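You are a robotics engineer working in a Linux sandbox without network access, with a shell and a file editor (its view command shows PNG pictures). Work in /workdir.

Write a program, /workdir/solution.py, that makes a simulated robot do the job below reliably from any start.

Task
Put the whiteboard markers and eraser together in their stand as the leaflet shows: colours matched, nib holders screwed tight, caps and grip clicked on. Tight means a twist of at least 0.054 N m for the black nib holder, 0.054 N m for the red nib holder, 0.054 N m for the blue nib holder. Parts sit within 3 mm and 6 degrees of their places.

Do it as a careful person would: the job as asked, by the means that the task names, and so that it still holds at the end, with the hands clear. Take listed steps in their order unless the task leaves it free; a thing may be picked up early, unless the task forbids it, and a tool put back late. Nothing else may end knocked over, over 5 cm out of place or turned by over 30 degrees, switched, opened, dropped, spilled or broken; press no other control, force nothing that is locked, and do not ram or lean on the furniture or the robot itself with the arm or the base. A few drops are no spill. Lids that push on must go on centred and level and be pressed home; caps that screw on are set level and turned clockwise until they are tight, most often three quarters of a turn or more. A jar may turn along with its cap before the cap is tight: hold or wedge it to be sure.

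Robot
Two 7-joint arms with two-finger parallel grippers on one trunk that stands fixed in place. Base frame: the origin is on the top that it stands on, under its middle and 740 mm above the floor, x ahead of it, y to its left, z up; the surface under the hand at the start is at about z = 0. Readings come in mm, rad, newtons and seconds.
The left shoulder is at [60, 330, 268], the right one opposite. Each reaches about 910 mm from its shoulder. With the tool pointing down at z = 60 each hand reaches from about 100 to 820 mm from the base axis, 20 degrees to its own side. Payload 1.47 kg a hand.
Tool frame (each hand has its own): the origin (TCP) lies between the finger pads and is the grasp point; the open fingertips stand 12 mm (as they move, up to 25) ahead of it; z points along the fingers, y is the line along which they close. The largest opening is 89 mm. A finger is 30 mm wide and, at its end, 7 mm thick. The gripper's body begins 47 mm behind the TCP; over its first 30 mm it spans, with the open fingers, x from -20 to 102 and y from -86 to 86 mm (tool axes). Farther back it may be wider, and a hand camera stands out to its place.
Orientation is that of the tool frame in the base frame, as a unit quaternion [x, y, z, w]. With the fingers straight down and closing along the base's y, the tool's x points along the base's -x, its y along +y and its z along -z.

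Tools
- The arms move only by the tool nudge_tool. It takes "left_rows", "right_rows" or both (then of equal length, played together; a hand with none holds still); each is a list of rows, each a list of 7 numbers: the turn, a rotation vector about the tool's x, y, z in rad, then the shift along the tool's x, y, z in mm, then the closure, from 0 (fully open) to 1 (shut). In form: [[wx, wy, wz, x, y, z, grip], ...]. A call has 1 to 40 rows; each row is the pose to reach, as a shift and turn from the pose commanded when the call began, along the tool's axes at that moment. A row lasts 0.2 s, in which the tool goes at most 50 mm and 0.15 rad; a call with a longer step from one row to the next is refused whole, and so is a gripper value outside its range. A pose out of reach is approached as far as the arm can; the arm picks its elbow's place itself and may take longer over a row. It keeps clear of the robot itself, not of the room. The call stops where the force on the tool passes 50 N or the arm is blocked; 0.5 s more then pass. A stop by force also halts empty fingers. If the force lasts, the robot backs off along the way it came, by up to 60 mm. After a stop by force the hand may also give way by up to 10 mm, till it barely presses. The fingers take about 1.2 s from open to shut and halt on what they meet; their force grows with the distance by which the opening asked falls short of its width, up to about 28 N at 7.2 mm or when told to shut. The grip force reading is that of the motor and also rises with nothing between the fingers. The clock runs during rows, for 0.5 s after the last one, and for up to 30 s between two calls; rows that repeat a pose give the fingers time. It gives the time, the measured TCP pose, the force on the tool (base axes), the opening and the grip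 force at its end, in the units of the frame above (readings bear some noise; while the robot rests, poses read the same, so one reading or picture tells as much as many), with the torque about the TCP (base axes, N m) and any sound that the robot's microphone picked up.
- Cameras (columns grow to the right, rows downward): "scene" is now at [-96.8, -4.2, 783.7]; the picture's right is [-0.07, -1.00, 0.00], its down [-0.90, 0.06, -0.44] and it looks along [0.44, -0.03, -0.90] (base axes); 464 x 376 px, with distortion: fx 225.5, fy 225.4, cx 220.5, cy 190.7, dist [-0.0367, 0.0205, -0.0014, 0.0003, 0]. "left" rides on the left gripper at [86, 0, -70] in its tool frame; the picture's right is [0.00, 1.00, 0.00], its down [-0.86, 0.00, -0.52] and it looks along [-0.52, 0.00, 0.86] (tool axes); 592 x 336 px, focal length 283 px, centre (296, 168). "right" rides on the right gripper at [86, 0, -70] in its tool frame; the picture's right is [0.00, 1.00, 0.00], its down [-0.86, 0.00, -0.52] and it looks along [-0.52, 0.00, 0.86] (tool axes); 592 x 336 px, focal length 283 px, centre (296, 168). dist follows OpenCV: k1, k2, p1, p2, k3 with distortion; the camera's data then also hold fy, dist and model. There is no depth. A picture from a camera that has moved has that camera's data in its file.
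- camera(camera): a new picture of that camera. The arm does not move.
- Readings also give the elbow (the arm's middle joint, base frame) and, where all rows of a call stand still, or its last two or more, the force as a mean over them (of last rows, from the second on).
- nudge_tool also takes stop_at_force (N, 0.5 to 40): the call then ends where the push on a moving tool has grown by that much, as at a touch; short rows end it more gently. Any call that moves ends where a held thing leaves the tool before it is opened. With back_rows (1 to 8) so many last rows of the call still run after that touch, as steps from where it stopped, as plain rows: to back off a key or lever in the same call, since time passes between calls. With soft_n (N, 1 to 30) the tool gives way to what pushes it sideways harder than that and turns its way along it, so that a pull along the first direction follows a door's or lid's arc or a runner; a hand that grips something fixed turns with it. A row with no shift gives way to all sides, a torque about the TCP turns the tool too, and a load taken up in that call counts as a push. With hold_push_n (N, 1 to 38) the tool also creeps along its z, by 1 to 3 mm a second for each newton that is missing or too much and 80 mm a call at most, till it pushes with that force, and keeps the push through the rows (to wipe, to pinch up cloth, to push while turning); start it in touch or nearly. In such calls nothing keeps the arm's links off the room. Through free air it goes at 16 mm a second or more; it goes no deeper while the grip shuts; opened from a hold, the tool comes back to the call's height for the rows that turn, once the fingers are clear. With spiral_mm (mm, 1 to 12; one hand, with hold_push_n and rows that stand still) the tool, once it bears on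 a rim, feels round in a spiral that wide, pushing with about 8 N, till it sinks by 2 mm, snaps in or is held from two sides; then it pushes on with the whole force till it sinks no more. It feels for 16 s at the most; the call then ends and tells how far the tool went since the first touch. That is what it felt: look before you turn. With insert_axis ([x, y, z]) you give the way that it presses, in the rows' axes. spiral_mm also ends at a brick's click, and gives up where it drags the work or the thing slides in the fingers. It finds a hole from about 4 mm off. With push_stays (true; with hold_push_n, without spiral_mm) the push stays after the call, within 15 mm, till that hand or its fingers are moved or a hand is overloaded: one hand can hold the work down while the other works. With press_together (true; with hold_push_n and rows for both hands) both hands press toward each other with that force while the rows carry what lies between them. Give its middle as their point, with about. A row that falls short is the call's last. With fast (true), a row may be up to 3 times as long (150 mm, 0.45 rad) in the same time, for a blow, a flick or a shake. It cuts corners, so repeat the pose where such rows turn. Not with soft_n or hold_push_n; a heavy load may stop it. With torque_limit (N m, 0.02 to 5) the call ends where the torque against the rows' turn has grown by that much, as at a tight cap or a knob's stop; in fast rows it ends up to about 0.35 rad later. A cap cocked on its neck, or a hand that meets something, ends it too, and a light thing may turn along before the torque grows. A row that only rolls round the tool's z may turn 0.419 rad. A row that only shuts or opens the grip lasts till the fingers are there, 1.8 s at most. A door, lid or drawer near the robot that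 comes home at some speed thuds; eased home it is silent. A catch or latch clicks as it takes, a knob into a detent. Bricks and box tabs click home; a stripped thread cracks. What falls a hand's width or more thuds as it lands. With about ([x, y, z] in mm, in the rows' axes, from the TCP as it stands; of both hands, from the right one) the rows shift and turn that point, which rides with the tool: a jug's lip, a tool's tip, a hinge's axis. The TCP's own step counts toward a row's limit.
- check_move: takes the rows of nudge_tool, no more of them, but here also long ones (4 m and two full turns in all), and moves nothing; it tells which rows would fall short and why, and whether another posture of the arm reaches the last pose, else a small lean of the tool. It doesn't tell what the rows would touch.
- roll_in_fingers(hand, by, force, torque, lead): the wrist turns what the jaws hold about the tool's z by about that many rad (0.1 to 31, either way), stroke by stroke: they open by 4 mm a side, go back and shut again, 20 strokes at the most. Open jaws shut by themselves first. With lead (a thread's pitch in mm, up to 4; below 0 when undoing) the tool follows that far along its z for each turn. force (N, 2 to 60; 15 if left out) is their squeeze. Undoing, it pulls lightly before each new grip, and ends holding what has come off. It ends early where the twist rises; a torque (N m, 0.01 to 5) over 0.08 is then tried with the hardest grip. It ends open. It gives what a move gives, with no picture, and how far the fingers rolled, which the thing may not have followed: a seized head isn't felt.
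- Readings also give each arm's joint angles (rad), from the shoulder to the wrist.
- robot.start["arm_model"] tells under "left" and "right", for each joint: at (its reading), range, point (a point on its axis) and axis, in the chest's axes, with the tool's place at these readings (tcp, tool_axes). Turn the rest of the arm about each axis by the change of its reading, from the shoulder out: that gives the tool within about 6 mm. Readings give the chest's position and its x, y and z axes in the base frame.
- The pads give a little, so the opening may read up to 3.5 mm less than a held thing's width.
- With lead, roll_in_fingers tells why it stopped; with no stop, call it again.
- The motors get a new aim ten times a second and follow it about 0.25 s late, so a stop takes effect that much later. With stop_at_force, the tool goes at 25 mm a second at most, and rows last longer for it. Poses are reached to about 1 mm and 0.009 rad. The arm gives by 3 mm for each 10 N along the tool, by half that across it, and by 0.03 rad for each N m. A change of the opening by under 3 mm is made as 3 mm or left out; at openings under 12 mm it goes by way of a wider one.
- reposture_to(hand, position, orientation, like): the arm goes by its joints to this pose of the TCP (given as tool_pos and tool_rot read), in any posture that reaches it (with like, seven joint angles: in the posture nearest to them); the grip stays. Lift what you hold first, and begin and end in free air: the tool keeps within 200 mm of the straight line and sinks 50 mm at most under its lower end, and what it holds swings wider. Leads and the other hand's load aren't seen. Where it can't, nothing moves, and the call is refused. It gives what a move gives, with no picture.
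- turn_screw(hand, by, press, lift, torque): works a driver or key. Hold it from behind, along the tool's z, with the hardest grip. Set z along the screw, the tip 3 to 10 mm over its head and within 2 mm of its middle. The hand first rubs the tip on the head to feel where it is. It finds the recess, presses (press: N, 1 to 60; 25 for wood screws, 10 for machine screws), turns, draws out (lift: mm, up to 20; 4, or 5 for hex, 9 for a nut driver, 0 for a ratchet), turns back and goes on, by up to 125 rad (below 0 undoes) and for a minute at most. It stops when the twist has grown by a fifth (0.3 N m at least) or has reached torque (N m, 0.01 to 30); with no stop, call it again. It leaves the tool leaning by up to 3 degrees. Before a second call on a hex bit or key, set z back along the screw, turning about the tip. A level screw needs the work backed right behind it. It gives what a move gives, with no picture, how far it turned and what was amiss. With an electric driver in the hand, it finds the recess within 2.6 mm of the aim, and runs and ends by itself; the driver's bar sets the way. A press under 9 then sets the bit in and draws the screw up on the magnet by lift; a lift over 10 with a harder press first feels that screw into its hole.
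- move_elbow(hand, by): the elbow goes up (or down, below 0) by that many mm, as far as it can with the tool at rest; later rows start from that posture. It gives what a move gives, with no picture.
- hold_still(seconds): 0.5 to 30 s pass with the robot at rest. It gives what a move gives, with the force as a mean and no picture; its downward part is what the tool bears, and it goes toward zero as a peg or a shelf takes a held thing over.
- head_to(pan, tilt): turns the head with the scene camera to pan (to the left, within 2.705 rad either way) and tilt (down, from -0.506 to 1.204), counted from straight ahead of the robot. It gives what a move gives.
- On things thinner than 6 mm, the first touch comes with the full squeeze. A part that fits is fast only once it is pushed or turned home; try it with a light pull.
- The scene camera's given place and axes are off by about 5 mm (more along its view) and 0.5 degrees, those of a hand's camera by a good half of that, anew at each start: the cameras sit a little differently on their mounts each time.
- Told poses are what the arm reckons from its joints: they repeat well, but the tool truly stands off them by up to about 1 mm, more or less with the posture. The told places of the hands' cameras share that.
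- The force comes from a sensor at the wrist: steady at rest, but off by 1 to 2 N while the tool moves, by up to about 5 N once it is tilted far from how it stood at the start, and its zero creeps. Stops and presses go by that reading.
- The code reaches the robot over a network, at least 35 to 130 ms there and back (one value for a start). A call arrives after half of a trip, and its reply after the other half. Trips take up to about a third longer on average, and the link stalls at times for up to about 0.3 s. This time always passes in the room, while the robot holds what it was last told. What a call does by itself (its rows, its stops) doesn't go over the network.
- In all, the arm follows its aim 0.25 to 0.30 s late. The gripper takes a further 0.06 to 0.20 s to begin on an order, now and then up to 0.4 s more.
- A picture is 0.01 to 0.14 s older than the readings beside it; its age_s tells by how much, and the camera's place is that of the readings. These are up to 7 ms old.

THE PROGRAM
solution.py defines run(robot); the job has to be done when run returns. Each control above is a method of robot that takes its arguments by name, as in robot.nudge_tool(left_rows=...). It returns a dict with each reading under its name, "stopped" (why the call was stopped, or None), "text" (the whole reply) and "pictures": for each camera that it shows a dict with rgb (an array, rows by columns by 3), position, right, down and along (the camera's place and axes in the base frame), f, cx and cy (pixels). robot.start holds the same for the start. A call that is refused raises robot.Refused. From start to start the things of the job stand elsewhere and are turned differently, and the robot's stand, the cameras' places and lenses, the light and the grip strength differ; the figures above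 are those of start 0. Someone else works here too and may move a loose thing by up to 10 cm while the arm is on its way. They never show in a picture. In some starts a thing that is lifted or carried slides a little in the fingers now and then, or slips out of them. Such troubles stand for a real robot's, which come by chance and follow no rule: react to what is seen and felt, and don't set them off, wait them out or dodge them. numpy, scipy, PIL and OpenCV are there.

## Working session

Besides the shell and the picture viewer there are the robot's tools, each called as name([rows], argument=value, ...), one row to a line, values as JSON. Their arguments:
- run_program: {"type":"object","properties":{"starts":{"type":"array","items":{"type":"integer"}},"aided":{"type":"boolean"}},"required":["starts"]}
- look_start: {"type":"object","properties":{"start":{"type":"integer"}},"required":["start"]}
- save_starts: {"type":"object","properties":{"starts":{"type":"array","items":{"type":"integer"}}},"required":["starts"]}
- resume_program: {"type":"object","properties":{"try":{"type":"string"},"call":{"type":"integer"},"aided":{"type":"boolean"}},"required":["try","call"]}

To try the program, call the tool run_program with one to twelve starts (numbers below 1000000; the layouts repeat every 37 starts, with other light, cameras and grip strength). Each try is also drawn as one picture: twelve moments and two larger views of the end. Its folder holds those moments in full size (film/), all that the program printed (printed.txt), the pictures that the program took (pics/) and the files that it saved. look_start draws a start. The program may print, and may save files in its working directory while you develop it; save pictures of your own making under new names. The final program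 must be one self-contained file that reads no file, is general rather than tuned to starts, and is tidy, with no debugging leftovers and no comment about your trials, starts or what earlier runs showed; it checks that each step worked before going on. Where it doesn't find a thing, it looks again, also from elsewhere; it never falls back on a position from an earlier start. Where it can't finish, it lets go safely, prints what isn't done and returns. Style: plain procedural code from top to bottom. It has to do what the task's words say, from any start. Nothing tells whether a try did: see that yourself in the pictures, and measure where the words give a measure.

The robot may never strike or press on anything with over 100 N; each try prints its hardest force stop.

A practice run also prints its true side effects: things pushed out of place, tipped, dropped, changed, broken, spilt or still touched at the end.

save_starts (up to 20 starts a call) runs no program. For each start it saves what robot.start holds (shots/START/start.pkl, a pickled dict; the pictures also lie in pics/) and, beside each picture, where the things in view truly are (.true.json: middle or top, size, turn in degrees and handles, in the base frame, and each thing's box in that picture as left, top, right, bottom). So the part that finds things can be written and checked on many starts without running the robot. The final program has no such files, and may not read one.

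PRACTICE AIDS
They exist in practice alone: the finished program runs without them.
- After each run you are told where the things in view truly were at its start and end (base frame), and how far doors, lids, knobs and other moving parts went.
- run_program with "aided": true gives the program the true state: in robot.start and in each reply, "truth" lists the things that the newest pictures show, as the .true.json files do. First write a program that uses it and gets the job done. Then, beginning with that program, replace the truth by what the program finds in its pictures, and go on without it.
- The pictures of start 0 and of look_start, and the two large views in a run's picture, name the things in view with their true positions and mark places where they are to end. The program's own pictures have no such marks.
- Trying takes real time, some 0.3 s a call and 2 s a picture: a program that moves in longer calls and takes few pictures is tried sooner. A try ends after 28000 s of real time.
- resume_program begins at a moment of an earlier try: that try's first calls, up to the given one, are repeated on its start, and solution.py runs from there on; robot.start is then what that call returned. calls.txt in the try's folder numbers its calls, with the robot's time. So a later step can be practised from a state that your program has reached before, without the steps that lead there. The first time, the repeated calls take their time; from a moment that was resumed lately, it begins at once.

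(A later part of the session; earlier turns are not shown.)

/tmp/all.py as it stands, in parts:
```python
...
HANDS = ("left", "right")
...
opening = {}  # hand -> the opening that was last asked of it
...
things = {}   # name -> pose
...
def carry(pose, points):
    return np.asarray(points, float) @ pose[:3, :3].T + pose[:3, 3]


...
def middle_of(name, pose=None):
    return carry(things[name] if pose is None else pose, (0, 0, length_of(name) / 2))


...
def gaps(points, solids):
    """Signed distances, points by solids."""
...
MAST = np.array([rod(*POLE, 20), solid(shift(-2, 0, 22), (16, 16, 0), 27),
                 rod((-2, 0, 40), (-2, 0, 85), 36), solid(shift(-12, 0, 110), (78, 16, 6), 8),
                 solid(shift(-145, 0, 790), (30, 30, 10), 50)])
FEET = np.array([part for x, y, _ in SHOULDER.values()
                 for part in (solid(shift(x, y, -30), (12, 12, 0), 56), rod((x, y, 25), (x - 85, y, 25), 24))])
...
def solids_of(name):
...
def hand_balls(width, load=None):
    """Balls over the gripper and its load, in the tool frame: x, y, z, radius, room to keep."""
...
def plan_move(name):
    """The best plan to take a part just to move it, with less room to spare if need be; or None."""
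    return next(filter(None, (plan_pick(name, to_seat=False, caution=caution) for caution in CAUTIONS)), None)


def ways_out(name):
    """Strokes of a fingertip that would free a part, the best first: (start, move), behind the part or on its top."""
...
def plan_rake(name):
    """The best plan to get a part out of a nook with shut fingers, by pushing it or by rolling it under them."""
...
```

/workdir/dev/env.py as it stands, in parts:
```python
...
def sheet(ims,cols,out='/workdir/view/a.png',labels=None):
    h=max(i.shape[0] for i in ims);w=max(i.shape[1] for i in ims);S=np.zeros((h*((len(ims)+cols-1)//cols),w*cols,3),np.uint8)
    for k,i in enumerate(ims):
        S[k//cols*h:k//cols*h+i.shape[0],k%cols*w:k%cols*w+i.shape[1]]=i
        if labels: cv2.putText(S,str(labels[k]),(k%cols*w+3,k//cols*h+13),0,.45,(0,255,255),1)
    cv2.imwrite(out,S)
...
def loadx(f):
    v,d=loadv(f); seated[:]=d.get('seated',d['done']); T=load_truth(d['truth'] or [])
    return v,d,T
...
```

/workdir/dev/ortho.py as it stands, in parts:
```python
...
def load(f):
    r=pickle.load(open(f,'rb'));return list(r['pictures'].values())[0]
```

```bash
cd /workdir; cat src/60_skills.py src/70_job.py
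```

```text
# ---------------------------------------------------------------------------------------- looking

def arrive(robot, plan):
    """Go to the first pose of a plan; where that fails, the plan is shunned from then on."""
    _, hand, chain, poses = plan
    if travel(robot, hand, chain) and settle(robot, hand, poses[0], 1.5):
        return True
    note("not arrived", hand, chain[0], joints_of(hand))  # dbg
    shunned.append(plan)
    return False


def arrive_by(robot, planner):
    """Plan and go, anew where the way proves shut; gives the plan that got there, or None."""
    for _ in range(3):
        plan = planner()
        if not plan or arrive(robot, plan):
            return plan
    return None


def look(robot, hand, focus=None, earlier=()):
    view = take_picture(robot, hand)
    take_stock([*earlier, view], focus)
    return view


def look_from(robot, plan, focus=None, earlier=()):
    """Carry out a plan for a view; gives the picture, or None."""
    if plan is None or plan[1] in held:
        return None
    set_fingers(robot, plan[1], FULLY_OPEN)
    return look(robot, plan[1], focus, earlier) if arrive(robot, plan) else None


def scan(robot, names):
    """Look over the table, outward from where the things were last seen, till they are all found."""
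    cells, spare = table_cells(25)
    doubt, views = 1.0 * (spare > 0), []
    for _ in range(50):
        missing = [name for name in names if name not in things]
        if not missing or len(views) == 24:
            break
        off = np.linalg.norm((cells - last_seen.get(missing[0], MIDDLE))[:, :2], axis=1)
        likely = np.exp(-off / (200 + 5 * len(views) ** 2)) * doubt
        candidates = np.argsort(-likely)[:300:3]
        nearness = np.exp(-np.linalg.norm(cells[candidates, None] - cells, axis=2) ** 2 / 150 ** 2)
        spot = cells[candidates[np.argmax(nearness @ likely * doubt[candidates])]]
        doubt[np.linalg.norm(cells - spot, axis=1) < 60] *= 0.3
        headings = ALL_ROUND[::2] + chance.random()
        note("find", len(missing), missing[0], "spot", spot, "doubt %.0f" % doubt.sum())  # dbg
        away = 270 if missing[0] in last_seen and len(views) < 2 else 400
        some = headings if len(views) < 6 else chance.permutation(headings)[:4]
        if len(views) % 5 == 2 and missing[0] in let_go_at and "stand" in things:
            spot, away, some = middle_of(missing[0], seat_of(missing[0])), 240, chance.permutation(headings)[:4]
        plan = plan_view(spot, away, (0.3, 0.65), some) or plan_view(spot, 290, (0.1, 0.5, 0.9), headings)
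        view = look_from(robot, plan, earlier=views[-4:])
        if view:
            views.append(view)
            doubt[well_seen(view, cells)] *= 0.06
    return all(name in things for name in names)


def find(robot, names):
    """Make sure of the things' places; the stand and the rack come first, as the parts are told from them."""
    return scan(robot, missing_holders()) and scan(robot, names)


def is_in_place(robot, name):
    """See that a part stands in its seat: from where the nearer hand is, and in doubt from better places."""
    view, denials = look(robot, min(HANDS, key=lambda hand: distance(tool_of(hand), seat_of(name)))), 0
    for slants in ((0.65, 0.9), (0.5, 0.8), None):
        shown = is_shown(view, name, things[name]) if view and "stand" in things else None
        denials += shown is False
        if shown or denials == 2 or slants is None or not find(robot, []):
            return shown or not denials
        top = carry(seat_of(name), (0, 0, length_of(name)))
        view = look_from(robot, plan_view(top, 210, slants, ALL_ROUND[::2] + chance.random()))


def tell_ends_apart(robot, name):
    """Look at a lying cap, or at a block on edge, from either end, till it is clear which is the lower one."""
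    for slant, side in ((0.95, 0), (0.95, 0.4), (0.78, 0.55)):
        if name in oriented or name not in things:
            return
        axis = heading_of(things[name][:3, 2])
        headings = [axis + turn + offset for turn in (0, np.pi) for offset in {-side, side}]
        look_from(robot, plan_view(middle_of(name), 190, (slant,), headings, skip=[name]), name)


# --------------------------------------------------------------------------------------- handling

def grips(hand, thickness):
    return -3.5 < width_of(hand) - thickness < 2


def holds_well(hand):
    """The fingers close further when a part has slid to their edge."""
    return hand in held and width_of(hand) > girth[hand] - 1.3


def height_over(hand, pose):
    return tool_of(hand)[2, 3] - pose[2, 3]


def bear(robot, hand, unloaded, push, aim=None):
    """Bring the tool's push to a force (base axes), in small steps that may keep it over an aim."""
    give, was_missing = 0.52, 0
    for _ in range(14):
        here, missing = tool_of(hand), push + force_on(hand) - unloaded
        if abs(missing[2]) < 2 and np.linalg.norm(missing[:2]) < 2 + (aim is not None) * abs(push[2]) / 6:
            return
        if missing[2] * was_missing < -6:  # overshot: the arm is stiff in this posture
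            give = max(0.55 * give, 0.25)
        target, was_missing = here if aim is None else aim, missing[2]
        move = np.clip((target - here)[:3, 3] + 0.3 * missing, -2.5, 2.5)
        move[2] = np.clip(give * missing[2], -4.5, 6)
        nudge(robot, hand, [row(hand, np.cross(here[:3, 2], target[:3, 2]) @ here[:3, :3], move @ here[:3, :3])])
        note("   bear", push, force_on(hand) - unloaded, (tool_of(hand) - target)[:3, 3], sounds[-1:])  # dbg


def ease_off(robot, hand, unloaded, aim=None):
    bear(robot, hand, unloaded, np.zeros(3), aim)


def squeezed(grasp):
    """A part that lay askew between the fingers is turned into line with them."""
    origin, axis = grasp[:3, 3], grasp[:3, 2]
    if not 0.15 < abs(axis[1]) < 0.985:
        return grasp
    pivot = origin - axis * origin[1] / axis[1]
    return frame(pivot, Rotation.align_vectors([axis * (1, 0, 1)], [axis])[0].as_matrix()) @ shift(*-pivot) @ grasp


def pick_up(robot, name, plan):
    """Take a part as planned, after a last look at it."""
    _, hand, _, (above, tool) = plan
    believed, width = things[name], span_of(name, tool)
    set_fingers(robot, hand, width)
    if not arrive(robot, plan):
        return False
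    look(robot, hand, name)
    if name not in things:
        return False
    change = things[name] @ inverse(believed)
    above, tool = change @ above, change @ tool
    if (distance(things[name], believed) > 15 or np.linalg.norm(turn_between(things[name], believed)) > 0.3
            or hand_room(tool, hand_balls(width), obstacles([name])) < -3):
        note("moved", name, believed[:3, 3], things[name][:3, 3])  # dbg
        return False
    if settle(robot, hand, above) and not glide(robot, hand, tool, 5, stop_at_force=5):
        note("touched", name, (tool_of(hand) - tool)[:3, 3], force_on(hand))  # dbg
        glide(robot, hand, shift(z=1.5) @ tool_of(hand))
    elif is_at(hand, tool, 4):
        settle(robot, hand, tool)
    if not is_at(hand, tool, 4):
        note("SHORT", name, (tool_of(hand) - tool)[:3, 3])  # dbg
        shunned.append(plan)
        glide(robot, hand, above, 12)
        return False
    set_fingers(robot, hand, 0)
    note("gripped", name, hand, width_of(hand), (tool_of(hand) - tool)[:3, 3], force_on(hand))  # dbg
    if min(thickness_of(name), width - FINGER_GAP) - 3.5 < width_of(hand) < width - FINGER_GAP + 5:
        (taken_upright.add if is_upright(things[name]) else taken_upright.discard)(name)
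        held[hand], girth[hand] = (name, squeezed(inverse(tool) @ things[name])), width_of(hand)
        above = above @ inverse(tool) @ tool_of(hand)
    else:
        set_fingers(robot, hand, width)
    lose_track(name)
    let_go_at.pop(name, None)
    glide(robot, hand, above, 12)
    return hand in held


def rake_out(robot, name, plan):
    """Push or roll a part to where the fingers can get round it; afterwards it has to be found anew."""
    (_, hand, _, (above, start, end)), believed = plan, middle_of(name)
    set_fingers(robot, hand, 0)
    if arrive(robot, plan) and look(robot, hand, name) and name in things and np.linalg.norm(middle_of(name) - believed) < 4:
        glide(robot, hand, start, 2.5, stop_at_force=3)
        note("rake", name, (tool_of(hand) - start)[:3, 3], force_on(hand), (end - start)[:3, 3], start[:3, 2])  # dbg
        if not is_at(hand, start, 9) or not glide(robot, hand, end @ inverse(start) @ tool_of(hand), 5, stop_at_force=7):
            shunned.append(plan)
        note("raked", name, (tool_of(hand) - end)[:3, 3], force_on(hand))  # dbg
        glide(robot, hand, above @ inverse(start) @ tool_of(hand), 12)
        lose_track(name)


def release(robot, hand, pose, way_out):
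    """Open the fingers from a part that now rests at the pose, and draw them away."""
    name, _ = held.pop(hand)
    things[name], trust[name], let_go_at[name] = pose, 1, middle_of(name, pose)
    if name in BLOCK:  # it may topple, and has to be looked at again
        del trust[name]
        oriented.pop(name, None)
    set_fingers(robot, hand, width_of(hand) + FINGER_GAP)
    glide(robot, hand, way_out, 12)


def lay_down(robot, hand):
    """Set the part in a hand down on a free spot of the table; failing that, on whatever is below it."""
    for _ in range(4):
        plan = hand in held and plan_laying(hand)
        if plan and arrive(robot, plan) and hand in held:
            (name, grasp), (above, tool), unloaded = held[hand], plan[3], force_on(hand)
            if is_bare(look(robot, hand), middle_of(name, tool @ grasp)):
                glide(robot, hand, shift(z=20) @ tool, 8, stop_at_force=4)
                glide(robot, hand, tool, 2.5, stop_at_force=3)
            if hand in held and height_over(hand, tool) < 15:
                ease_off(robot, hand, unloaded)
                release(robot, hand, shift(z=-0.5) @ tool @ grasp, above)
                note("laid", name, things[name][:3, 3])  # dbg
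                return
            glide(robot, hand, above)
            shunned.append(plan)
    if hand in held:
        (name, grasp), above = held[hand], tool_of(hand)
        note("LAST RESORT", name, above[:3, 3])  # dbg
        glide(robot, hand, shift(z=-above[2, 3]) @ above, 8, stop_at_force=3)
        if hand in held:
            release(robot, hand, tool_of(hand) @ grasp, above)
        lose_track(name)


def move_aside(robot, name):
    """Take a part and set it down on a free spot; tells whether there was a way to take it."""
    plan = plan_move(name)
    if plan and pick_up(robot, name, plan):
        lay_down(robot, plan[1])
    return bool(plan)


def make_room(robot, name):
    """Free a part that the fingers can't get round: move its loose neighbours away, or else rake it out."""
    away = {other: gaps(np.vstack(body_of(other)), np.array(solids_of(name))).min()
            for other in PARTS if other in things and other not in [name, *seated, *racked]}
    if not any(move_aside(robot, other) for other in sorted(away, key=away.get) if away[other] < 40):
        plan = name not in racked and plan_rake(name)
        if plan:
            rake_out(robot, name, plan)
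        elif not any(move_aside(robot, other) for other in sorted(away, key=away.get) if 40 <= away[other] < 90):
            lose_track(name)


def line_up(robot, hand):
    """Look at the stand and the held part, and bring the part over its seat; gives the poses of seating."""
    for _ in range(3):
        if not holds_well(hand):
            return None
        look(robot, hand)
        if "stand" not in things:
            return None
        name, grasp = held[hand]
        turn = heading_of((inverse(seat_of(name)) @ tool_of(hand) @ grasp)[:2, 0])
        if kind_of(name) in BLOCK:
            turn = np.round(turn / np.pi) * np.pi
        poses = seating(name, seat_of(name) @ spin(turn) @ inverse(grasp))
        if not is_at(hand, poses[1], 25) or hand_room(poses[2], hand_balls(width_of(hand)), obstacles([name])) < -5:
            return None
        if is_at(hand, poses[1], 4):
            return poses
        settle(robot, hand, poses[1])
    return None


def tap_round(robot, hand, spots):
    """Press the held part lightly on what it rests on, at one spot after another; tells whether it sank."""
    sunk = tool_of(hand)[2, 3] - 1.6
    step(robot, hand, [(0, 0, -2), (0, 0, -3.5)])
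    for x, y in np.diff(spots, axis=0, append=spots[:1]):
        note("   tap", "%.1f" % (tool_of(hand)[2, 3] - sunk - 1.6), tool_of(hand)[:2, 3], force_on(hand))  # dbg
        if not holds_well(hand) or tool_of(hand)[2, 3] < sunk:
            break
        step(robot, hand, [(0, 0, 5.5), (x, y, 5.5), (x, y, 5.5), (x, y, 2), (x, y, 0)])
    return tool_of(hand)[2, 3] < sunk


def wriggle(robot, hand, unloaded):
    """Feel for a barrel's socket in a spiral, and twist the barrel where it sticks; tells whether it sank."""
    grasp, sunk = held[hand][1], tool_of(hand)[2, 3] - 7
    nudge(robot, hand, [row(hand)] * 2, hold_push_n=6, spiral_mm=4, insert_axis=(-grasp[:3, 2]).tolist())
    for turn in (0.3, -0.3, -0.3, 0.3):
        note("   tap", "%.1f" % (tool_of(hand)[2, 3] - sunk - 7), tool_of(hand)[:2, 3], force_on(hand))  # dbg
        if not holds_well(hand) or tool_of(hand)[2, 3] < sunk:
            break
        bear(robot, hand, unloaded, -5 * UP)
        nudge(robot, hand, [row(hand, turn * k / 3 * grasp[:3, 2]) for k in (1, 2, 3)], about=grasp[:3, 3].tolist())
    return tool_of(hand)[2, 3] < sunk


def level_shift(tool, across, along):
    return shift(*(across * np.cross(tool[:3, 1], UP) + along * tool[:3, 1]))


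def feel_slide(robot, hand, above, name):
    """Touch the held part on the rim of its seat; gives how much lower it hangs in the fingers than was thought."""
    balls, solids = hand_balls(width_of(hand)), obstacles([RESTS_ON[name]])
    starts = [level_shift(above, *side * np.array(ON_RIM[kind_of(name)])) @ above for side in (1, -1)]
    start = max(starts, key=lambda pose: hand_room(shift(z=-WAITS_ABOVE) @ pose, balls, solids))
    settle(robot, hand, start, stop_at_force=5)
    touched = not glide(robot, hand, shift(z=-WAITS_ABOVE - 5.5) @ start, 2.5, stop_at_force=3.5)
    slide = height_over(hand, start) + WAITS_ABOVE
    note("felt", touched, "%.1f" % slide, force_on(hand))  # dbg
    glide(robot, hand, start)
    return slide if touched else 0


def lower_into_seat(robot, hand, let_go, entrance):
    """Lower the held part till it rests, feeling for the way in where it meets a rim; tells whether it is in."""
    kind, unloaded = kind_of(held[hand][0]), force_on(hand)
    hangs = kind == "cartridge"
    for _ in range(6):
        lowest = shift(z=-height_over(hand, let_go) - (0 if hangs else 5)) @ tool_of(hand)
        rests = not glide(robot, hand, lowest, 2.5, stop_at_force=3.5) or (force_on(hand) - unloaded)[2] > 1.5
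        height = height_over(hand, let_go)
        deep = height < SEATED_WITHIN[kind] or "snap" in sounds
        note("down", kind, rests, (tool_of(hand) - let_go)[:3, 3], force_on(hand) - unloaded, width_of(hand))  # dbg
        astray = height > entrance + 12 or (hangs and height < entrance - 4.5)  # a cartridge that low is beside the barrel
        if not holds_well(hand) or not rests or astray or (deep and kind != "nib holder"):
            break
        if kind == "barrel":
            sank = wriggle(robot, hand, unloaded)
        else:
            spread = TAP_SPREAD[kind] * (1 if height > entrance - 8 else 0.5)
            sank = tap_round(robot, hand, THREAD_TAPS[:6 if height < 0.7 else None] if deep else RIM_TAPS * spread)
        ease_off(robot, hand, unloaded)
        if not sank:
            break
    ease_off(robot, hand, unloaded)
    if kind == "nib holder":  # one that sinks nowhere has caught its thread, and would draw the barrel out with it
        return hand in held and rests and (deep or holds_well(hand) and height < entrance + 3)
    return holds_well(hand) and deep and (rests or hangs)


def put_in(robot, hand):
    """Bring the held part into its seat and let it go there."""
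    name, grasp = held[hand]
    kind = kind_of(name)
    plan = arrive_by(robot, lambda: holds_well(hand) and plan_seating(hand, name, grasp))
    if not plan or not holds_well(hand) or not settle(robot, hand, plan[3][1], stop_at_force=5):
        return False
    for attempt, offset in enumerate((0, 4.5, -4.5)):
        poses = line_up(robot, hand)
        if not poses:
            break
        high, above, let_go = (level_shift(pose, offset, 0) @ pose for pose in poses)
        entrance = (above - let_go)[2, 3] - WAITS_ABOVE
        if kind in ON_RIM:
            let_go = shift(z=feel_slide(robot, hand, above, name)) @ let_go
        if settle(robot, hand, above, stop_at_force=5) and holds_well(hand) and lower_into_seat(robot, hand, let_go, entrance):
            release(robot, hand, waiting_pose_of(name), high)
            return True
        upside_down = kind == "cap" and attempt and height_over(hand, let_go) > 20
        settle(robot, hand, shift(z=-height_over(hand, above)) @ tool_of(hand))
        if hand in held and upside_down:
            held[hand], oriented[name] = (name, end_for_end(name, grasp)), 0
            taken_upright.discard(name)
            break
    glide(robot, hand, shift(z=-height_over(hand, plan[3][0])) @ tool_of(hand))
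    return False


def over_seat(robot, name, plan, width):
    """Go above a part that waits in its seat and look again; gives the plan's poses, brought up to date."""
    if plan is None:
        return None
    planned = seat_of(name)
    set_fingers(robot, plan[1], max(width, 40))
    if not arrive(robot, plan):
        return None
    view = look(robot, plan[1])
    if "stand" not in things or distance(seat_of(name), planned) > 12 or is_shown(view, name, things[name]) is False:
        return None
    set_fingers(robot, plan[1], width)
    poses = [seat_of(name) @ inverse(planned) @ pose for pose in plan[3]]
    return poses if settle(robot, plan[1], poses[0]) else None


def twist(robot, hand, angle, **options):
    count = int(abs(angle) / 0.4) + 1
    nudge(robot, hand, [row(hand, (0, 0, angle * k / count)) for k in range(1, count + 1)], **options)


def screw_tight(robot, name):
    """Run a nib holder down under a light push, then twist it home."""
    plan = plan_strokes(name)
    poses = over_seat(robot, name, plan, STEM + FINGER_GAP)
    if not poses:
        return False
    hand, stroke = plan[1], sum(turn_between(a, b)[2] for a, b in zip(poses, poses[1:]))
    turned, hard_strokes, tight = 0.0, 0, False
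    while not tight and stroke > 0.6 and turned < 2.5 * RUN_DOWN and hard_strokes < 4:
        aim = shift(z=max(RESTS_HIGH["nib holder"] + 2.5 - turned * PITCH / (2 * np.pi), 2)) @ poses[1]
        if not settle(robot, hand, aim, **({} if turned else {"stop_at_force": 5})):
            break
        unloaded = force_on(hand)
        set_fingers(robot, hand, 0)
        note("stroke", name, hand, "%.1f of %.1f" % (turned, stroke), width_of(hand), force_on(hand) - unloaded, joints_of(hand), TWIST(name))  # dbg
        if not STEM - 3.5 < width_of(hand) < thickness_of(name) + 2:
            break
        if turned < RUN_DOWN or not grips(hand, STEM):
            twist(robot, hand, stroke, hold_push_n=6 if turned < RUN_DOWN else 14)
            note("   turned", (tool_of(hand) - poses[1])[:3, 3], force_on(hand) - unloaded, now[hand + "_moment"])  # dbg
        else:
            hard_strokes += 1
            tight = twist_home(robot, hand, aim, unloaded, stroke)
        made = wrap(heading_of(aim[:2, 0]) - heading_of(tool_of(hand)[:2, 0]), -0.5)
        turned, stroke = turned + made, stroke if made > stroke - 0.2 else made - 0.3
        ease_off(robot, hand, unloaded, aim)
        set_fingers(robot, hand, STEM + FINGER_GAP)
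        if not tight:
            twist(robot, hand, -made)
    if not tight:
        shunned.append(plan)
    note("screwed", name, tight, TWIST(name))  # dbg
    set_fingers(robot, hand, STEM + FINGER_GAP)
    glide(robot, hand, shift(z=50) @ tool_of(hand), 12)
    return tight


def twist_home(robot, hand, aim, unloaded, stroke):
    """One stroke with the barrel wedged in its socket; tells whether the twist rose well past tight.

    The push goes down and along the stand, toward its middle, where it can neither slide nor tip it.
    """
    slack, steps, high_readings = now[hand + "_moment"][2], max(int(stroke / 0.3), 6), 0
    bear(robot, hand, unloaded, -30 * UP, aim)
    for count in range(steps):
        bear(robot, hand, unloaded, min(6 + 0.5 * count, 10) * things["stand"][:3, 0] - 32 * UP)
        twist(robot, hand, stroke / steps)
        high_readings += count > 0 and now[hand + "_moment"][2] - slack > 1.35 * TIGHT
        note("   hard", (tool_of(hand) - aim)[:3, 3], force_on(hand) - unloaded, now[hand + "_moment"], slack, TWIST(seated[-1]))  # dbg
        if high_readings == 2:
            break
    bear(robot, hand, unloaded, -30 * UP)
    return high_readings == 2


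def press_home(robot, name):
    """Press on a cap or the grip with shut fingers till it snaps on."""
    plan = plan_press(name)
    poses = over_seat(robot, name, plan, 0)
    if not poses:
        return False
    hand, (above, tool) = plan[1], poses
    unloaded = force_on(hand)
    if glide(robot, hand, shift(z=10) @ tool, 5, stop_at_force=4):
        glide(robot, hand, shift(z=-4) @ tool, 1.5, stop_at_force=3)
    aim = tool_of(hand)
    note("press", name, (aim - tool)[:3, 3], force_on(hand) - unloaded)  # dbg
    if -2.5 < height_over(hand, tool) < 5:
        for force in (10, 16, 22, 28, 33, 37, 41, 44):
            bear(robot, hand, unloaded, -force * UP, aim)
            if "snap" in sounds and force > 25:
                break
    ease_off(robot, hand, unloaded, aim)
    glide(robot, hand, above, 12)
    return "snap" in sounds


# ---------------------------------------------------------------------------------------- the job

def get_bearings(robot):
    """Calibrate the hand cameras, find the table and the leaflet, then the stand and the parts; False without a table."""
    now.update({key: value for key, value in robot.start.items() if key != "pictures"})
    opening.update({hand: FULLY_OPEN for hand in HANDS})
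    slots.update({colour + " " + kind: (x, y) for kind, y in RACK_ROWS.items() for colour, x in zip(COLOURS, RACK_COLUMNS)})
    racked.extend(slots)
    for hand in HANDS:
        calibrate(prepare(hand, robot.start["pictures"][hand]))
    views = [prepare("scene", robot.start["pictures"]["scene"])]
    for pan in (0.0, -0.9, 0.9, None):
        find_table(views)
        if "table" in room:
            find_leaflet(views)
        if "leaflet" in things or pan is None:
            break
        ask(robot, "head_to", pan=pan, tilt=1.0)
        views.append(take_picture(robot, "scene"))
    if "table" not in room:
        return False
    find(robot, PARTS)
    for hand, aside in itertools.product(HANDS, (150, 300, 0)):
        if calibration[hand] < WELL_CALIBRATED:
            look_from(robot, plan_view(MIDDLE + (0, SIDE[hand] * aside, 0), 350, (0.3, 0.5), hands=[hand]))
    return True


def bring_to_seat(robot, name):
    """Fetch a part and put it in its seat; one that lies awkwardly is first moved to a free spot."""
    moves = misses = 0
    for _ in range(12):
        if not find(robot, [name]) or name in seated:
            break
        if kind_of(name) in ("cap", "pad", "grip") and abs(things[name][2, 2]) < 0.5:
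            tell_ends_apart(robot, name)
            if name not in things:
                continue
        plan = plan_pick(name)
        note("plan", name, plan and plan[1], CHOICE[0])  # dbg
        awkward = not plan or (plan[0] > 3.2 and not moves and name not in racked)
        if awkward or (kind_of(name) == "cap" and name not in oriented and not moves):
            plan, awkward = plan_move(name), True
        if not plan or misses == 3 and name not in racked:
            make_room(robot, name)
            misses = 0
        elif not pick_up(robot, name, plan):
            misses += 1
        else:
            sounds.clear()
            if not awkward and put_in(robot, plan[1]):
                seated.append(name)
                break
            lay_down(robot, plan[1])
            moves, misses = moves + 1, 0
    return name in seated


def fit_part(robot, name):
    """Seat a part and make it fast; tells whether that worked."""
    fasten = {"nib holder": screw_tight, "cap": press_home, "grip": press_home}.get(kind_of(name))
    for attempt in range(5):
        if not (name in seated or bring_to_seat(robot, name)) or not find(robot, []):
            return False
        if fasten and fasten(robot, name):
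            return True
        if not is_in_place(robot, name):
            note("NOT IN PLACE", name)  # dbg
            lose_track(name)
        elif not fasten:
            return True
        elif attempt % 2 and fasten is press_home:
            move_aside(robot, name)
    return False


def run(robot):
    ROBOT[0] = robot  # dbg
    if not get_bearings(robot):
        print("Nothing is done: the table was not found.")
        return
    steps = [list(parts) for _, parts in itertools.groupby(PARTS, kind_of)]
    for name in [name for parts in steps for name in 2 * parts] + PARTS:  # what fails is tried again
        if name not in done: note("=====", name)  # dbg
        if name not in done and RESTS_ON[name] in done + ["stand"] and fit_part(robot, name):
            done.append(name)
            things[name] = seat_of(name)
    left_over = [name for name in PARTS if name not in done or kind_of(name) in ("cap", "grip") and not is_in_place(robot, name)]
    for hand in HANDS:
        stand_aside(robot, hand)
    take_picture(robot, "scene"); note("FINAL", FINAL())  # dbg
    print("Not done: " + ", ".join(left_over) if left_over else "The markers and the eraser are together in their stand.")
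```

```bash
cd /workdir; cat dev/env.py dev/t_plan.py dev/exp_block2.py dev/build.sh dev/sum.sh; cat src/20_clearance.py
```

```text
import glob,sys
sys.path.insert(0,'/workdir/dev')
_src=''.join(open(f).read() for f in ['/workdir/src/10_geometry.py','/workdir/src/05_debug.py']+sorted(glob.glob('/workdir/src/[2-9]*.py'))+['/workdir/dev/truthlib.py'])
exec(compile(_src.replace('open("log.txt", "w")','sys.stdout'),'all','exec'))
open('/tmp/all.py','w').write(_src)
from layouts import layout
def reset():
    for d in(now,opening,held,things,room,slots,mounting,balance,tints,last_seen,trust): d.clear()
    done.clear();racked.clear();calibration.update(left=.5,right=.5)
def start(s):
    reset();st=pickle.load(open(f'/workdir/shots/{s}/start.pkl','rb'));now.update(st);return st
def show(view,items=(),scale=2,mask=True,crop=None,flip=None):
    im=np.clip(255*(view['rgb'][:,:,::-1]/2.4)**.75,0,255).astype(np.uint8)
    if mask: im[view['seen']<.5]//=2
    im=cv2.resize(im,None,fx=scale,fy=scale,interpolation=cv2.INTER_CUBIC)
    for shape,pose,col in items:
        for c,pieces in shape:
            p,n=outline(view,pieces,pose,1.5);p=carry(pose,p);p=p[carry(view['to_camera'],p)[:,2]>10]
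            for u in ((project(view,p)+.5)*scale-.5).round().astype(int):
                if 0<=u[0]<im.shape[1] and 0<=u[1]<im.shape[0]: im[u[1],u[0]]=col
    if crop is not None:
        u=((project(view,np.array(crop[0],float))+.5)*scale).astype(int);r=crop[1]
        im=cv2.copyMakeBorder(im,2*r,2*r,2*r,2*r,0);u=np.clip(u+2*r,r,np.array(im.shape[1::-1])-r);im=im[u[1]-r:u[1]+r,u[0]-r:u[0]+r]
    return np.ascontiguousarray(im[::-1,::-1]) if view['camera']!='scene' else im
def sheet(ims,cols,out='/workdir/view/a.png',labels=None):
    h=max(i.shape[0] for i in ims);w=max(i.shape[1] for i in ims);S=np.zeros((h*((len(ims)+cols-1)//cols),w*cols,3),np.uint8)
    for k,i in enumerate(ims):
        S[k//cols*h:k//cols*h+i.shape[0],k%cols*w:k%cols*w+i.shape[1]]=i
        if labels: cv2.putText(S,str(labels[k]),(k%cols*w+3,k//cols*h+13),0,.45,(0,255,255),1)
    cv2.imwrite(out,S)
def loadv(f,state=True):
    d=pickle.load(open(f,'rb'));now.update(d['now']);d['picture']['rgb']=cv2.imdecode(d['picture']['rgb'],1)
    if state:
        for k in('things','held','room','slots','mounting'): globals()[k].clear();globals()[k].update(d[k])
        done[:]=d['done'];racked[:]=d['racked']
    return prepare(d['camera'],d['picture']),d
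def yaw(p): return heading_of(p[:3,0])
def rack_of(T):
    a,b=T['blue barrel'][:3,3],T['red barrel'][:3,3]; c=T['blue cartridge'][:3,3]; k=T['black barrel'][:3,3]
    p=(c+k)/2;p[2]=0; return frame(p)@spin(heading_of(b-a))
def default_slots():
    slots.update({c+' '+k:(x,RACK_ROWS[k]) for k,cs in(('barrel',('blue','black','red')),('cartridge',('red','blue','black'))) for c,x in zip(cs,RACK_COLUMNS)})
def files(run): return sorted(glob.glob(f'/workdir/runs/{run}/v*.pkl'))
def loadx(f):
    v,d=loadv(f); seated[:]=d.get('seated',d['done']); T=load_truth(d['truth'] or [])
    return v,d,T
def load_state(f):
    """state from truth, for pictures of oracle runs"""
    v,d,T=loadx(f); s=int(f.split('start')[1].split('/')[0]); L=load_truth(layout(s).values()); default_slots()
    if 'stand' in T: things['stand']=T['stand']
    things.setdefault('stand',L['stand']); things['rack']=rack_of(L); H=[h[0] for h in held.values()]
    for n in T:
        if n not in seated+racked+H and n!='leaflet' and (kind_of(n) in PROFILE and T[n][2,3]>7 and is_upright(T[n]) or n in('pad','grip') and T[n][2,3]>20): seated.append(n); things[n]=T[n]
    for n in racked: things[n]=L[n]
    TRUTH[0]=d['truth']
    if '/01' in f or '/02' in f and int(f.split('runs/')[1][:3])<25:
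        h=v['camera']
        if h in mounting: mounting[h]=mounting[h]@shift(z=-2.1); v=prepare(h,d['picture'])
    return v,d,T,L
exec(open('/workdir/dev/env.py').read())
R=pickle.load(open('/workdir/dev/rooms.pkl','rb'))
ORDER=[c+' '+k for k in PROFILE for c in COLOURS]+['pad','grip']
def setup(s):
    st=start(s);things.update(load_truth(layout(s).values()));things.setdefault('leaflet',R[s][0]);room.update(R[s][1])
    if 'rack' not in things:
        b=things['black barrel'];things['rack']=shift(z=-5)@b@shift(0,28)
    racked[:]=ORDER[:6]
    for h in HANDS: now[h+'_joint angles']=rest_postures(h)[0];opening[h]=88
if __name__=='__main__':
  for s in eval(sys.argv[1]):
    setup(s);out=[];t=time.time()
    for n in ORDER:
        if n not in things: things[n]=seat_of(n);continue
        p=plan_pick(n)
        if p:
            if p[0]>3: out.append('%s:%s%.1f/%.1f'%(n,p[1][0],CHOICE[0][0],CHOICE[0][1]+CHOICE[0][2]))
        else:
            p=plan_pick(n,False);c=CHOICE[0]
            if p:
                held[p[1]]=n,inverse(p[3][1])@things.pop(n);t1=time.time();q=plan_laying(p[1]);held.clear()
                out.append('*%s(move %s %.1f %.1f -> %s %.0fs)'%(n,p[1][0],c[0],c[1],q and round(q[0],1),time.time()-t1))
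            else: out.append('**%s(NOPICK)'%n)
        things[n]=seat_of(n)
        if kind_of(n)=='nib holder':
            p=plan_strokes(n)
            if not p or len(p[3])<9: out.append('[NOSCREW %s]'%bool(p))
        if kind_of(n) in('cap','grip'):
            p=plan_press(n)
            if not p or p[3][0][2,2]>-.99: out.append('[NOPRESS %s]'%bool(p))
    print(s,' '.join(out),'%.0fs'%(time.time()-t),flush=True)


real_put_in, DROPS = put_in, {}


def true_block(name):
    return [(t["centre"], t["yaw"], t["tilt"]) for t in TRUTH[0] or [] if truth_name(t["name"]) == name]


def put_in(robot, hand):
    name, grasp = held[hand]
    if name in DROPS:
        where = DROPS.pop(name)
        if where == 0:
            plan = plan_seating(hand, name, grasp); arrive(robot, plan)
            glide(robot, hand, shift(*luck.uniform(-20, 20, 2), luck.uniform(-20, 20)) @ tool_of(hand) @ spin(luck.uniform(-.4, .4)))
        else:
            plan = plan_laying(hand); arrive(robot, plan)
            glide(robot, hand, shift(z=luck.uniform(70, 130)) @ tool_of(hand))
            glide(robot, hand, tool_of(hand) @ frame(rotation=Rotation.from_rotvec(luck.uniform(-.9, .9, 3) * (1, 1, .3)).as_matrix()))
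        if hand not in held: return False
        held.pop(hand); oriented.pop(name, None)
        last_seen[name] = let_go_at[name] = middle_of(name, tool_of(hand) @ grasp)
        note("DROP", name, where, let_go_at[name])
        set_fingers(robot, hand, 70)
        return False
    return real_put_in(robot, hand)


real_note_part = note_part


def note_part(view, name, pose):
    real_note_part(view, name, pose)
    if name in let_go_at: note("      TRUE", true_block(name))


def run(robot):
    global luck
    ROBOT[0] = robot
    luck = np.random.default_rng(int(abs(robot.start["left_tool_pos"][0] * 10 + robot.start["pictures"]["left"]["f"] * 100)))
    get_bearings(robot)
    for name in ("pad", "grip"):
        for trial in range(3):
            DROPS[name] = (0, 1, int(luck.integers(2)))[trial]
            note("=====", name, trial)
            ok = bring_to_seat(robot, name) or bring_to_seat(robot, name)
            shown = ok and is_in_place(robot, name)
            note("RESULT", name, ok, shown, true_block(name), seat_of(name)[:3, 3])
            if not ok: break
            if not shown: lose_track(name)
            elif trial < 2: move_aside(robot, name)
        if not fit_part(robot, name): break
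        done.append(name); things[name] = seat_of(name)
    for hand in HANDS:
        stand_aside(robot, hand)
    take_picture(robot, "scene"); note("FINAL", done)
#!/bin/bash
# build.sh        -> solution.py with logging ;  build.sh final -> stripped
cd /workdir/src
if [ "$1" = final ]; then cat 10_* [2-9]*.py | grep -v '# dbg$' > ../solution.py
else cat 10_* 05_* [2-9]*.py ../dev/truthlib.py > ../solution.py; fi
cd ..; python3 -m py_compile solution.py && rm -rf __pycache__; wc -l solution.py
#!/bin/bash
# sum.sh run : only the unusual lines of every start of a run
for d in /workdir/runs/$1_start*; do echo "--- $(basename $d) pics $(ls $d/v*.pkl | wc -l) taps $(grep -c ' tap ' $d/log.txt) finds $(grep -c ' find ' $d/log.txt)"
grep -E "calibrate [a-z]* 0\.[0-6]|LOST|SHORT|NOT IN|LAST|moved|touched|returned| lost |gone|refused|not arr|off the way|no way|laid|FINAL|screwed.*False|None \(|\* .*stopped" $d/log.txt | sed 's/np.float64//g; s/  */ /g; s/stopped in row [0-9]* //; s/; the commanded pose is now the measured one//; s/nudge_tool//' | cut -c1-${W:-100} | head -${N:-14}
grep -E " (felt|down|press) " $d/log.txt | sed -E 's/\[ */[/g; s/  */ /g; s/nib holder/nib/; s/(black|red|blue) //' | awk '{ if($2=="felt") printf "f%s%s ", $4, ($3=="True"?"":"!"); else if($2=="down") {gsub(/\]/,"",$7); printf "%s%.0f ", substr($3,1,3), $7} else {gsub(/\]/,"",$6); printf "P%.0f ", $6} } END {print ""}' | cut -c1-400
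done
# -------------------------------------------------------------------------------------- clearance
# A solid is a box with rounded edges, packed as one row: middle, axes, half sizes, radius.

def solid(pose, half, radius=0.0):
    return np.concatenate([pose[:3, 3], pose[:3, :3].ravel(), half, [radius]])


def rod(start, end, radius):
    start, end = np.array(start, float), np.array(end, float)
    along = end - start
    axes = rotation_z(heading_of(along)) @ rotation_y(np.arctan2(np.hypot(*along[:2]), along[2]))
    return solid(frame((start + end) / 2, axes), (0, 0, np.linalg.norm(along) / 2), radius)


def gaps(points, solids):
    """Signed distances, points by solids."""
    axes = solids[:, 3:12].reshape(-1, 3, 3)
    local = points @ np.hstack(axes) - np.einsum("mi,mij->mj", solids[:, :3], axes).ravel()
    over = abs(local).reshape(len(points), -1, 3) - solids[:, 12:15]
    deepest = np.maximum(np.maximum(over[..., 0], over[..., 1]), over[..., 2])
    outside = np.maximum(over, 0)
    return np.sqrt(np.einsum("nmi,nmi->nm", outside, outside)) + np.minimum(deepest, 0) - solids[:, 15]


POLE = np.array([(-3.0, 0, 120), (-175, 0, 780)])
MAST = np.array([rod(*POLE, 20), solid(shift(-2, 0, 22), (16, 16, 0), 27),
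                 rod((-2, 0, 40), (-2, 0, 85), 36), solid(shift(-12, 0, 110), (78, 16, 6), 8),
                 solid(shift(-145, 0, 790), (30, 30, 10), 50)])
FEET = np.array([part for x, y, _ in SHOULDER.values()
                 for part in (solid(shift(x, y, -30), (12, 12, 0), 56), rod((x, y, 25), (x - 85, y, 25), 24))])
COLUMN = {hand: rod(shoulder - 225 * UP, shoulder, 52)[None] for hand, shoulder in SHOULDER.items()}


def solids_of(name):
    kind, pose = kind_of(name), things[name]
    if kind == "leaflet":
        depth, height = LEAFLET_TOP
        board = pose @ shift(depth / 2, 0, height / 2) @ tip_over(np.arctan2(depth, height))
        return [solid(board, (3, LEAFLET_WIDTH / 2, np.hypot(depth, height) / 2), 8),
                solid(pose @ shift(0.75 * LEAFLET_FOOT, 0, 60), (LEAFLET_FOOT / 4, LEAFLET_WIDTH / 2, 60), 8)]
    if kind in BLOCK:
        half, doubt = np.array(BLOCK[kind]) / 2, 2.5 * (kind == "rack")
        return [solid(pose @ shift(z=half[2] - doubt), half, 1.5 + doubt)]
    radius = thickness_of(name) / 2
    return [solid(pose @ shift(z=length_of(name) / 2), (0, 0, length_of(name) / 2 - radius / 2), radius + 1.5)]


def obstacles(skip=(), cautious=True):
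    """The solids of all that is known; while a tall thing is missing, it may be anywhere on the table."""
    rows = [row for name in things if name not in skip for row in solids_of(name)]
    unknown = cautious and ("stand" not in things or (racked and "rack" not in things))
    return np.array(rows + [solid(shift(z=150 * bool(unknown) - 500), (5000, 5000, 500))] + room.get("walls", []))


def fingertips(width):
    """How far the fingertips stand ahead of the TCP."""
    return np.interp(width, (0, 21, 45, 62, FULLY_OPEN), (24.7, 25.3, 23.6, 20.9, 12.5))


def hand_balls(width, load=None):
    """Balls over the gripper and its load, in the tool frame: x, y, z, radius, room to keep."""
    tips, half = fingertips(width), width / 2
    finger = [(x, half + 3.5, tips - 3.5, 3.5, 0) for x in (-11.5, -4, 4, 11.5)]
    finger += [(x, half + 4, tips - 11, 4, 0) for x in (-11, 0, 11)]
    finger += [(x, half + 6, tips - back, 6.5, 1) for x in (-9, 9) for back in (22, 33, 44)]
    root = np.array([0, half + 13, tips - 54, 13, 3])
    knuckle = np.array([0, 43 + 0.37 * width, -37 - 0.35 * width, 13, 3])
    finger = np.array(finger + [root, (root + knuckle) / 2, knuckle])
    balls = [np.c_[PALM_BALLS, np.full(len(PALM_BALLS), 5)], finger, finger * (1, -1, 1, 1, 1)]
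    if load:
        name, grasp = load
        if kind_of(name) in BLOCK:
            radius, spots = 10, [(x, y, 10) for x in (-41, -14, 14, 41) for y in (-13, 13)]
        else:
            radius = thickness_of(name) / 2
            spots = [(0, 0, z) for z in np.linspace(radius, length_of(name) - radius, 6)]
        balls.append(np.c_[carry(grasp, spots), np.tile((radius, 0), (len(spots), 1))])
    return np.vstack(balls)


def hand_room(pose, balls, solids):
    """The least gap between the gripper alone and the solids, the mast and the arms' feet."""
    points = carry(pose, balls[:, :3])
    gap = gaps(points, np.vstack([solids, MAST, FEET])) - (balls[:, 3] + balls[:, 4])[:, None]
    return gap.min()


def arm_balls(hand, many, balls):
    """The centres (postures by balls by 3), radii and links of the balls over an arm and its hand."""
    origins, frames = forward(hand, many)
    links = np.r_[ARM_BALLS[:, 0], np.full(len(balls), 7)].astype(int)
    local = np.vstack([ARM_BALLS[:, 1:4] * (1, -SIDE[hand], 1), balls[:, :3]])
    centres = origins[:, links] + np.einsum("nbij,bj->nbi", frames[:, links], local)
    return centres, np.r_[ARM_BALLS[:, 4], balls[:, 3]], links


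def arm_solids(hand, joints=None):
    balls = np.vstack([PALM_BALLS, [(0, y, z, 36) for y in (-42, 42) for z in (-50, -8)]])
    posture = joints_of(hand) if joints is None else joints
    centres, radii, _ = arm_balls(hand, posture[None], balls)
    return np.array([solid(frame(centre), (0, 0, 0), radius) for centre, radius in zip(centres[0], radii)])


def least_gap(centres, radii, solids):
    """For each posture, the least gap between its balls and the solids."""
    middle = centres.mean(0)
    reach = np.linalg.norm(centres - middle, axis=2).max(0) + radii + 50
    close = gaps(middle, solids) < reach[:, None]
    if not close.any():
        return np.full(len(centres), 50.0)
    chosen = close.any(1)
    gap = gaps(centres[:, chosen].reshape(-1, 3), solids[close.any(0)]).min(1)
    return np.minimum((gap.reshape(len(centres), -1) - radii[chosen]).min(1), 50)


def clearance(hand, many, balls, solids, other_arm, caution=1.0):
    """For each posture, the room that is left beyond the margins, to the room and to the robot."""
    centres, radii, links = arm_balls(hand, many, balls)
    margins = np.r_[np.where(ARM_BALLS[:, 0] > 1, caution * LINK_MARGIN, 0), balls[:, 4]]
    moving = links > 0
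    to_room = least_gap(centres[:, moving], (radii + margins)[moving], solids)
    to_mast = least_gap(centres[:, moving], radii[moving], np.vstack([MAST, FEET])) - caution * MAST_MARGIN
    coarse, radii = (links < 7) | (radii > 12), radii + 6 * (radii < 15)
    to_other = least_gap(centres[:, moving], radii[moving], other_arm)
    first, second = np.nonzero((links[:, None] - links[None] >= 3) & (coarse | (np.arange(len(links)) % 3 == 0))[:, None])
    between = np.linalg.norm(centres[:, first] - centres[:, second], axis=2) - radii[first] - radii[second]
    near_wrist = (links[first] == 7) & (links[second] == 4)
    to_self = (between + 18 * near_wrist).min(1)
    return np.minimum(np.minimum(to_room, to_mast), np.minimum(to_other, to_self) - caution * BODY_MARGIN)
```

```bash
cd /workdir; cat > dev/t_rake.py <<'EOF'
exec(open('/workdir/dev/env.py').read())
def topview(name, plan=None):
    im=np.full((700,700,3),255,np.uint8); c=middle_of(name)[:2]
    xs=np.arange(-175,175,0.5); P=np.stack(np.meshgrid(xs,xs,indexing='ij'),-1).reshape(-1,2)
    for z,col in((10,(150,150,150)),(60,(200,200,255))):
        pts=np.c_[c-P,np.full(len(P),z)]
        for nm,sol in [(n,np.array(solids_of(n))) for n in things]+[('m',MAST),('f',FEET)]:
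            g=gaps(pts,sol).min(1).reshape(700,700)
            im[(g<0)&(g>-1.5 if z>10 else True)]=(0,160,0) if nm==name else col
    if plan:
        for p,col in zip(plan[3][1:],((0,0,255),(255,0,0))):
            for b in hand_balls(0):
                q=carry(p,b[:3]); u=((c-q[:2])*2+350).astype(int)
                cv2.circle(im,(int(u[1]),int(u[0])),int(2*b[3]),col if q[2]<60 else (220,220,220),1)
    return im
if __name__=='__main__':
  ims=[]
  for f,name in eval(sys.argv[1]):
    v,d,T=loadx('/workdir/runs/'+f+'.pkl')
    for h in HANDS: opening[h]=88
    if name not in things: things[name]=T[name]
    t=time.time(); w=ways_out(name); p=plan_rake(name)
    print(f,name,things[name][:3,3].round(),things[name][:3,2].round(2),len(w),p and (round(p[0],1),p[1],(p[3][2]-p[3][1])[:3,3].round(),p[3][1][:3,3].round()),'move',bool(plan_move(name)),'%.0fs'%(time.time()-t))
    ims.append(topview(name,p))
  sheet(ims,2)
EOF
python3 dev/t_rake.py "[('048_start376/v022','grip'),('048_start371/v029','grip')]"
```

```text
048_start376/v022 grip [178. 240.   0.] [0. 0. 1.] 0 None move False 1sTraceback (most recent call last):
  File "/workdir/dev/t_rake.py", line 21, in <module>
    if name not in things: things[name]=T[name]
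                                        ~^^^^^^
KeyError: 'grip'
```

View /workdir/view/a.png

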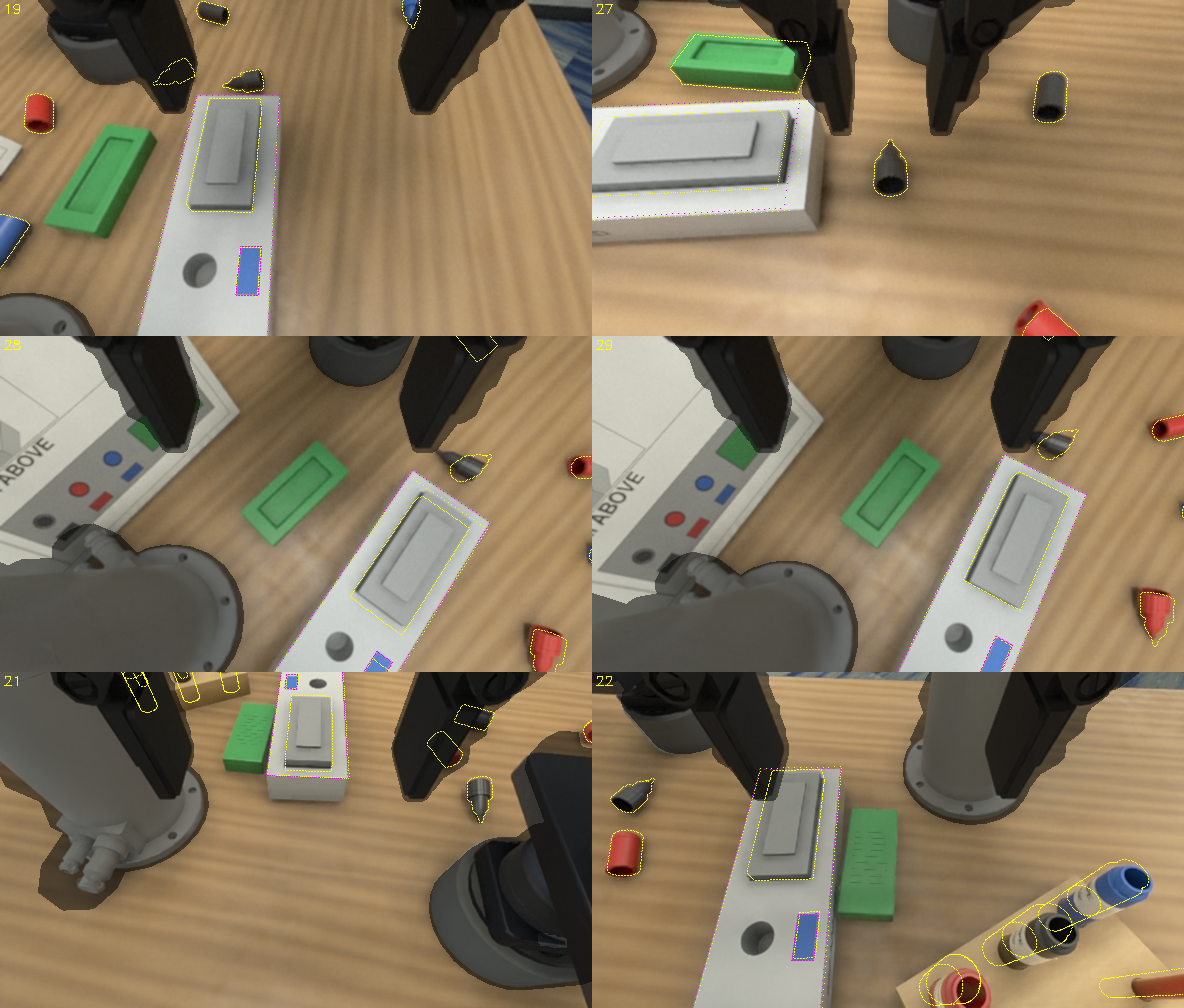

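```bash
cd /workdir; ls runs/048_start371/v*.pkl | tail -1; python3 - <<'EOF'
import pickle,glob
for f in sorted(glob.glob('/workdir/runs/048_start371/v*.pkl'))[18:]:
    d=pickle.load(open(f,'rb')); print(f[-8:], 'grip' in d['things'], end='; ')
EOF
grep -n "def ways_to_rest" -A22 src/*.py | cut -d- -f3- | head -40
```

```text
runs/048_start371/v057.pkl
v019.pkl False; v020.pkl True; v021.pkl True; v022.pkl True; v023.pkl True; v024.pkl True; v025.pkl True; v026.pkl True; v027.pkl True; v028.pkl False; v029.pkl False; v030.pkl False; v031.pkl False; v032.pkl False; v033.pkl False; v034.pkl False; v035.pkl False; v036.pkl False; v037.pkl False; v038.pkl False; v039.pkl False; v040.pkl False; v041.pkl False; v042.pkl False; v043.pkl False; v044.pkl False; v045.pkl False; v046.pkl False; v047.pkl False; v048.pkl False; v049.pkl False; v050.pkl False; v051.pkl False; v052.pkl False; v053.pkl False; v054.pkl False; v055.pkl False; v056.pkl False; v057.pkl False; src/10_geometry.py:224:def ways_to_rest(name, point, heading):
    """The poses in which a block may rest, its middle over the point: flat, on either end, on its side."""
    length, width, height = BLOCK[name]
    turns = ((np.eye(4), height), (tip_over(np.pi / 2), length), (tip_over(-np.pi / 2), length),
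             (spin(np.pi / 2) @ tip_over(np.pi / 2) @ spin(-np.pi / 2), width))
    return [standing(point, heading) @ shift(z=size / 2) @ turn @ shift(z=-height / 2) for turn, size in turns]


def level_of(name):
    """The height of what a part lies on."""
    if name in BLOCK:
        return middle_of(name)[2] - abs(things[name][2, :3]) @ BLOCK[name] / 2
    return middle_of(name)[2] - middle_of(name, lying(name, (0, 0), 0))[2]


def seat_of(name):
    """The pose in which a part has to end."""
    kind = kind_of(name)
    return things["stand"] @ shift(*(SOCKETS[colour_of(name)] if kind in PROFILE else TRAY), SEAT[kind])


def waiting_pose_of(name):
    """The pose of a part that is seated, but not yet screwed or pressed."""
```

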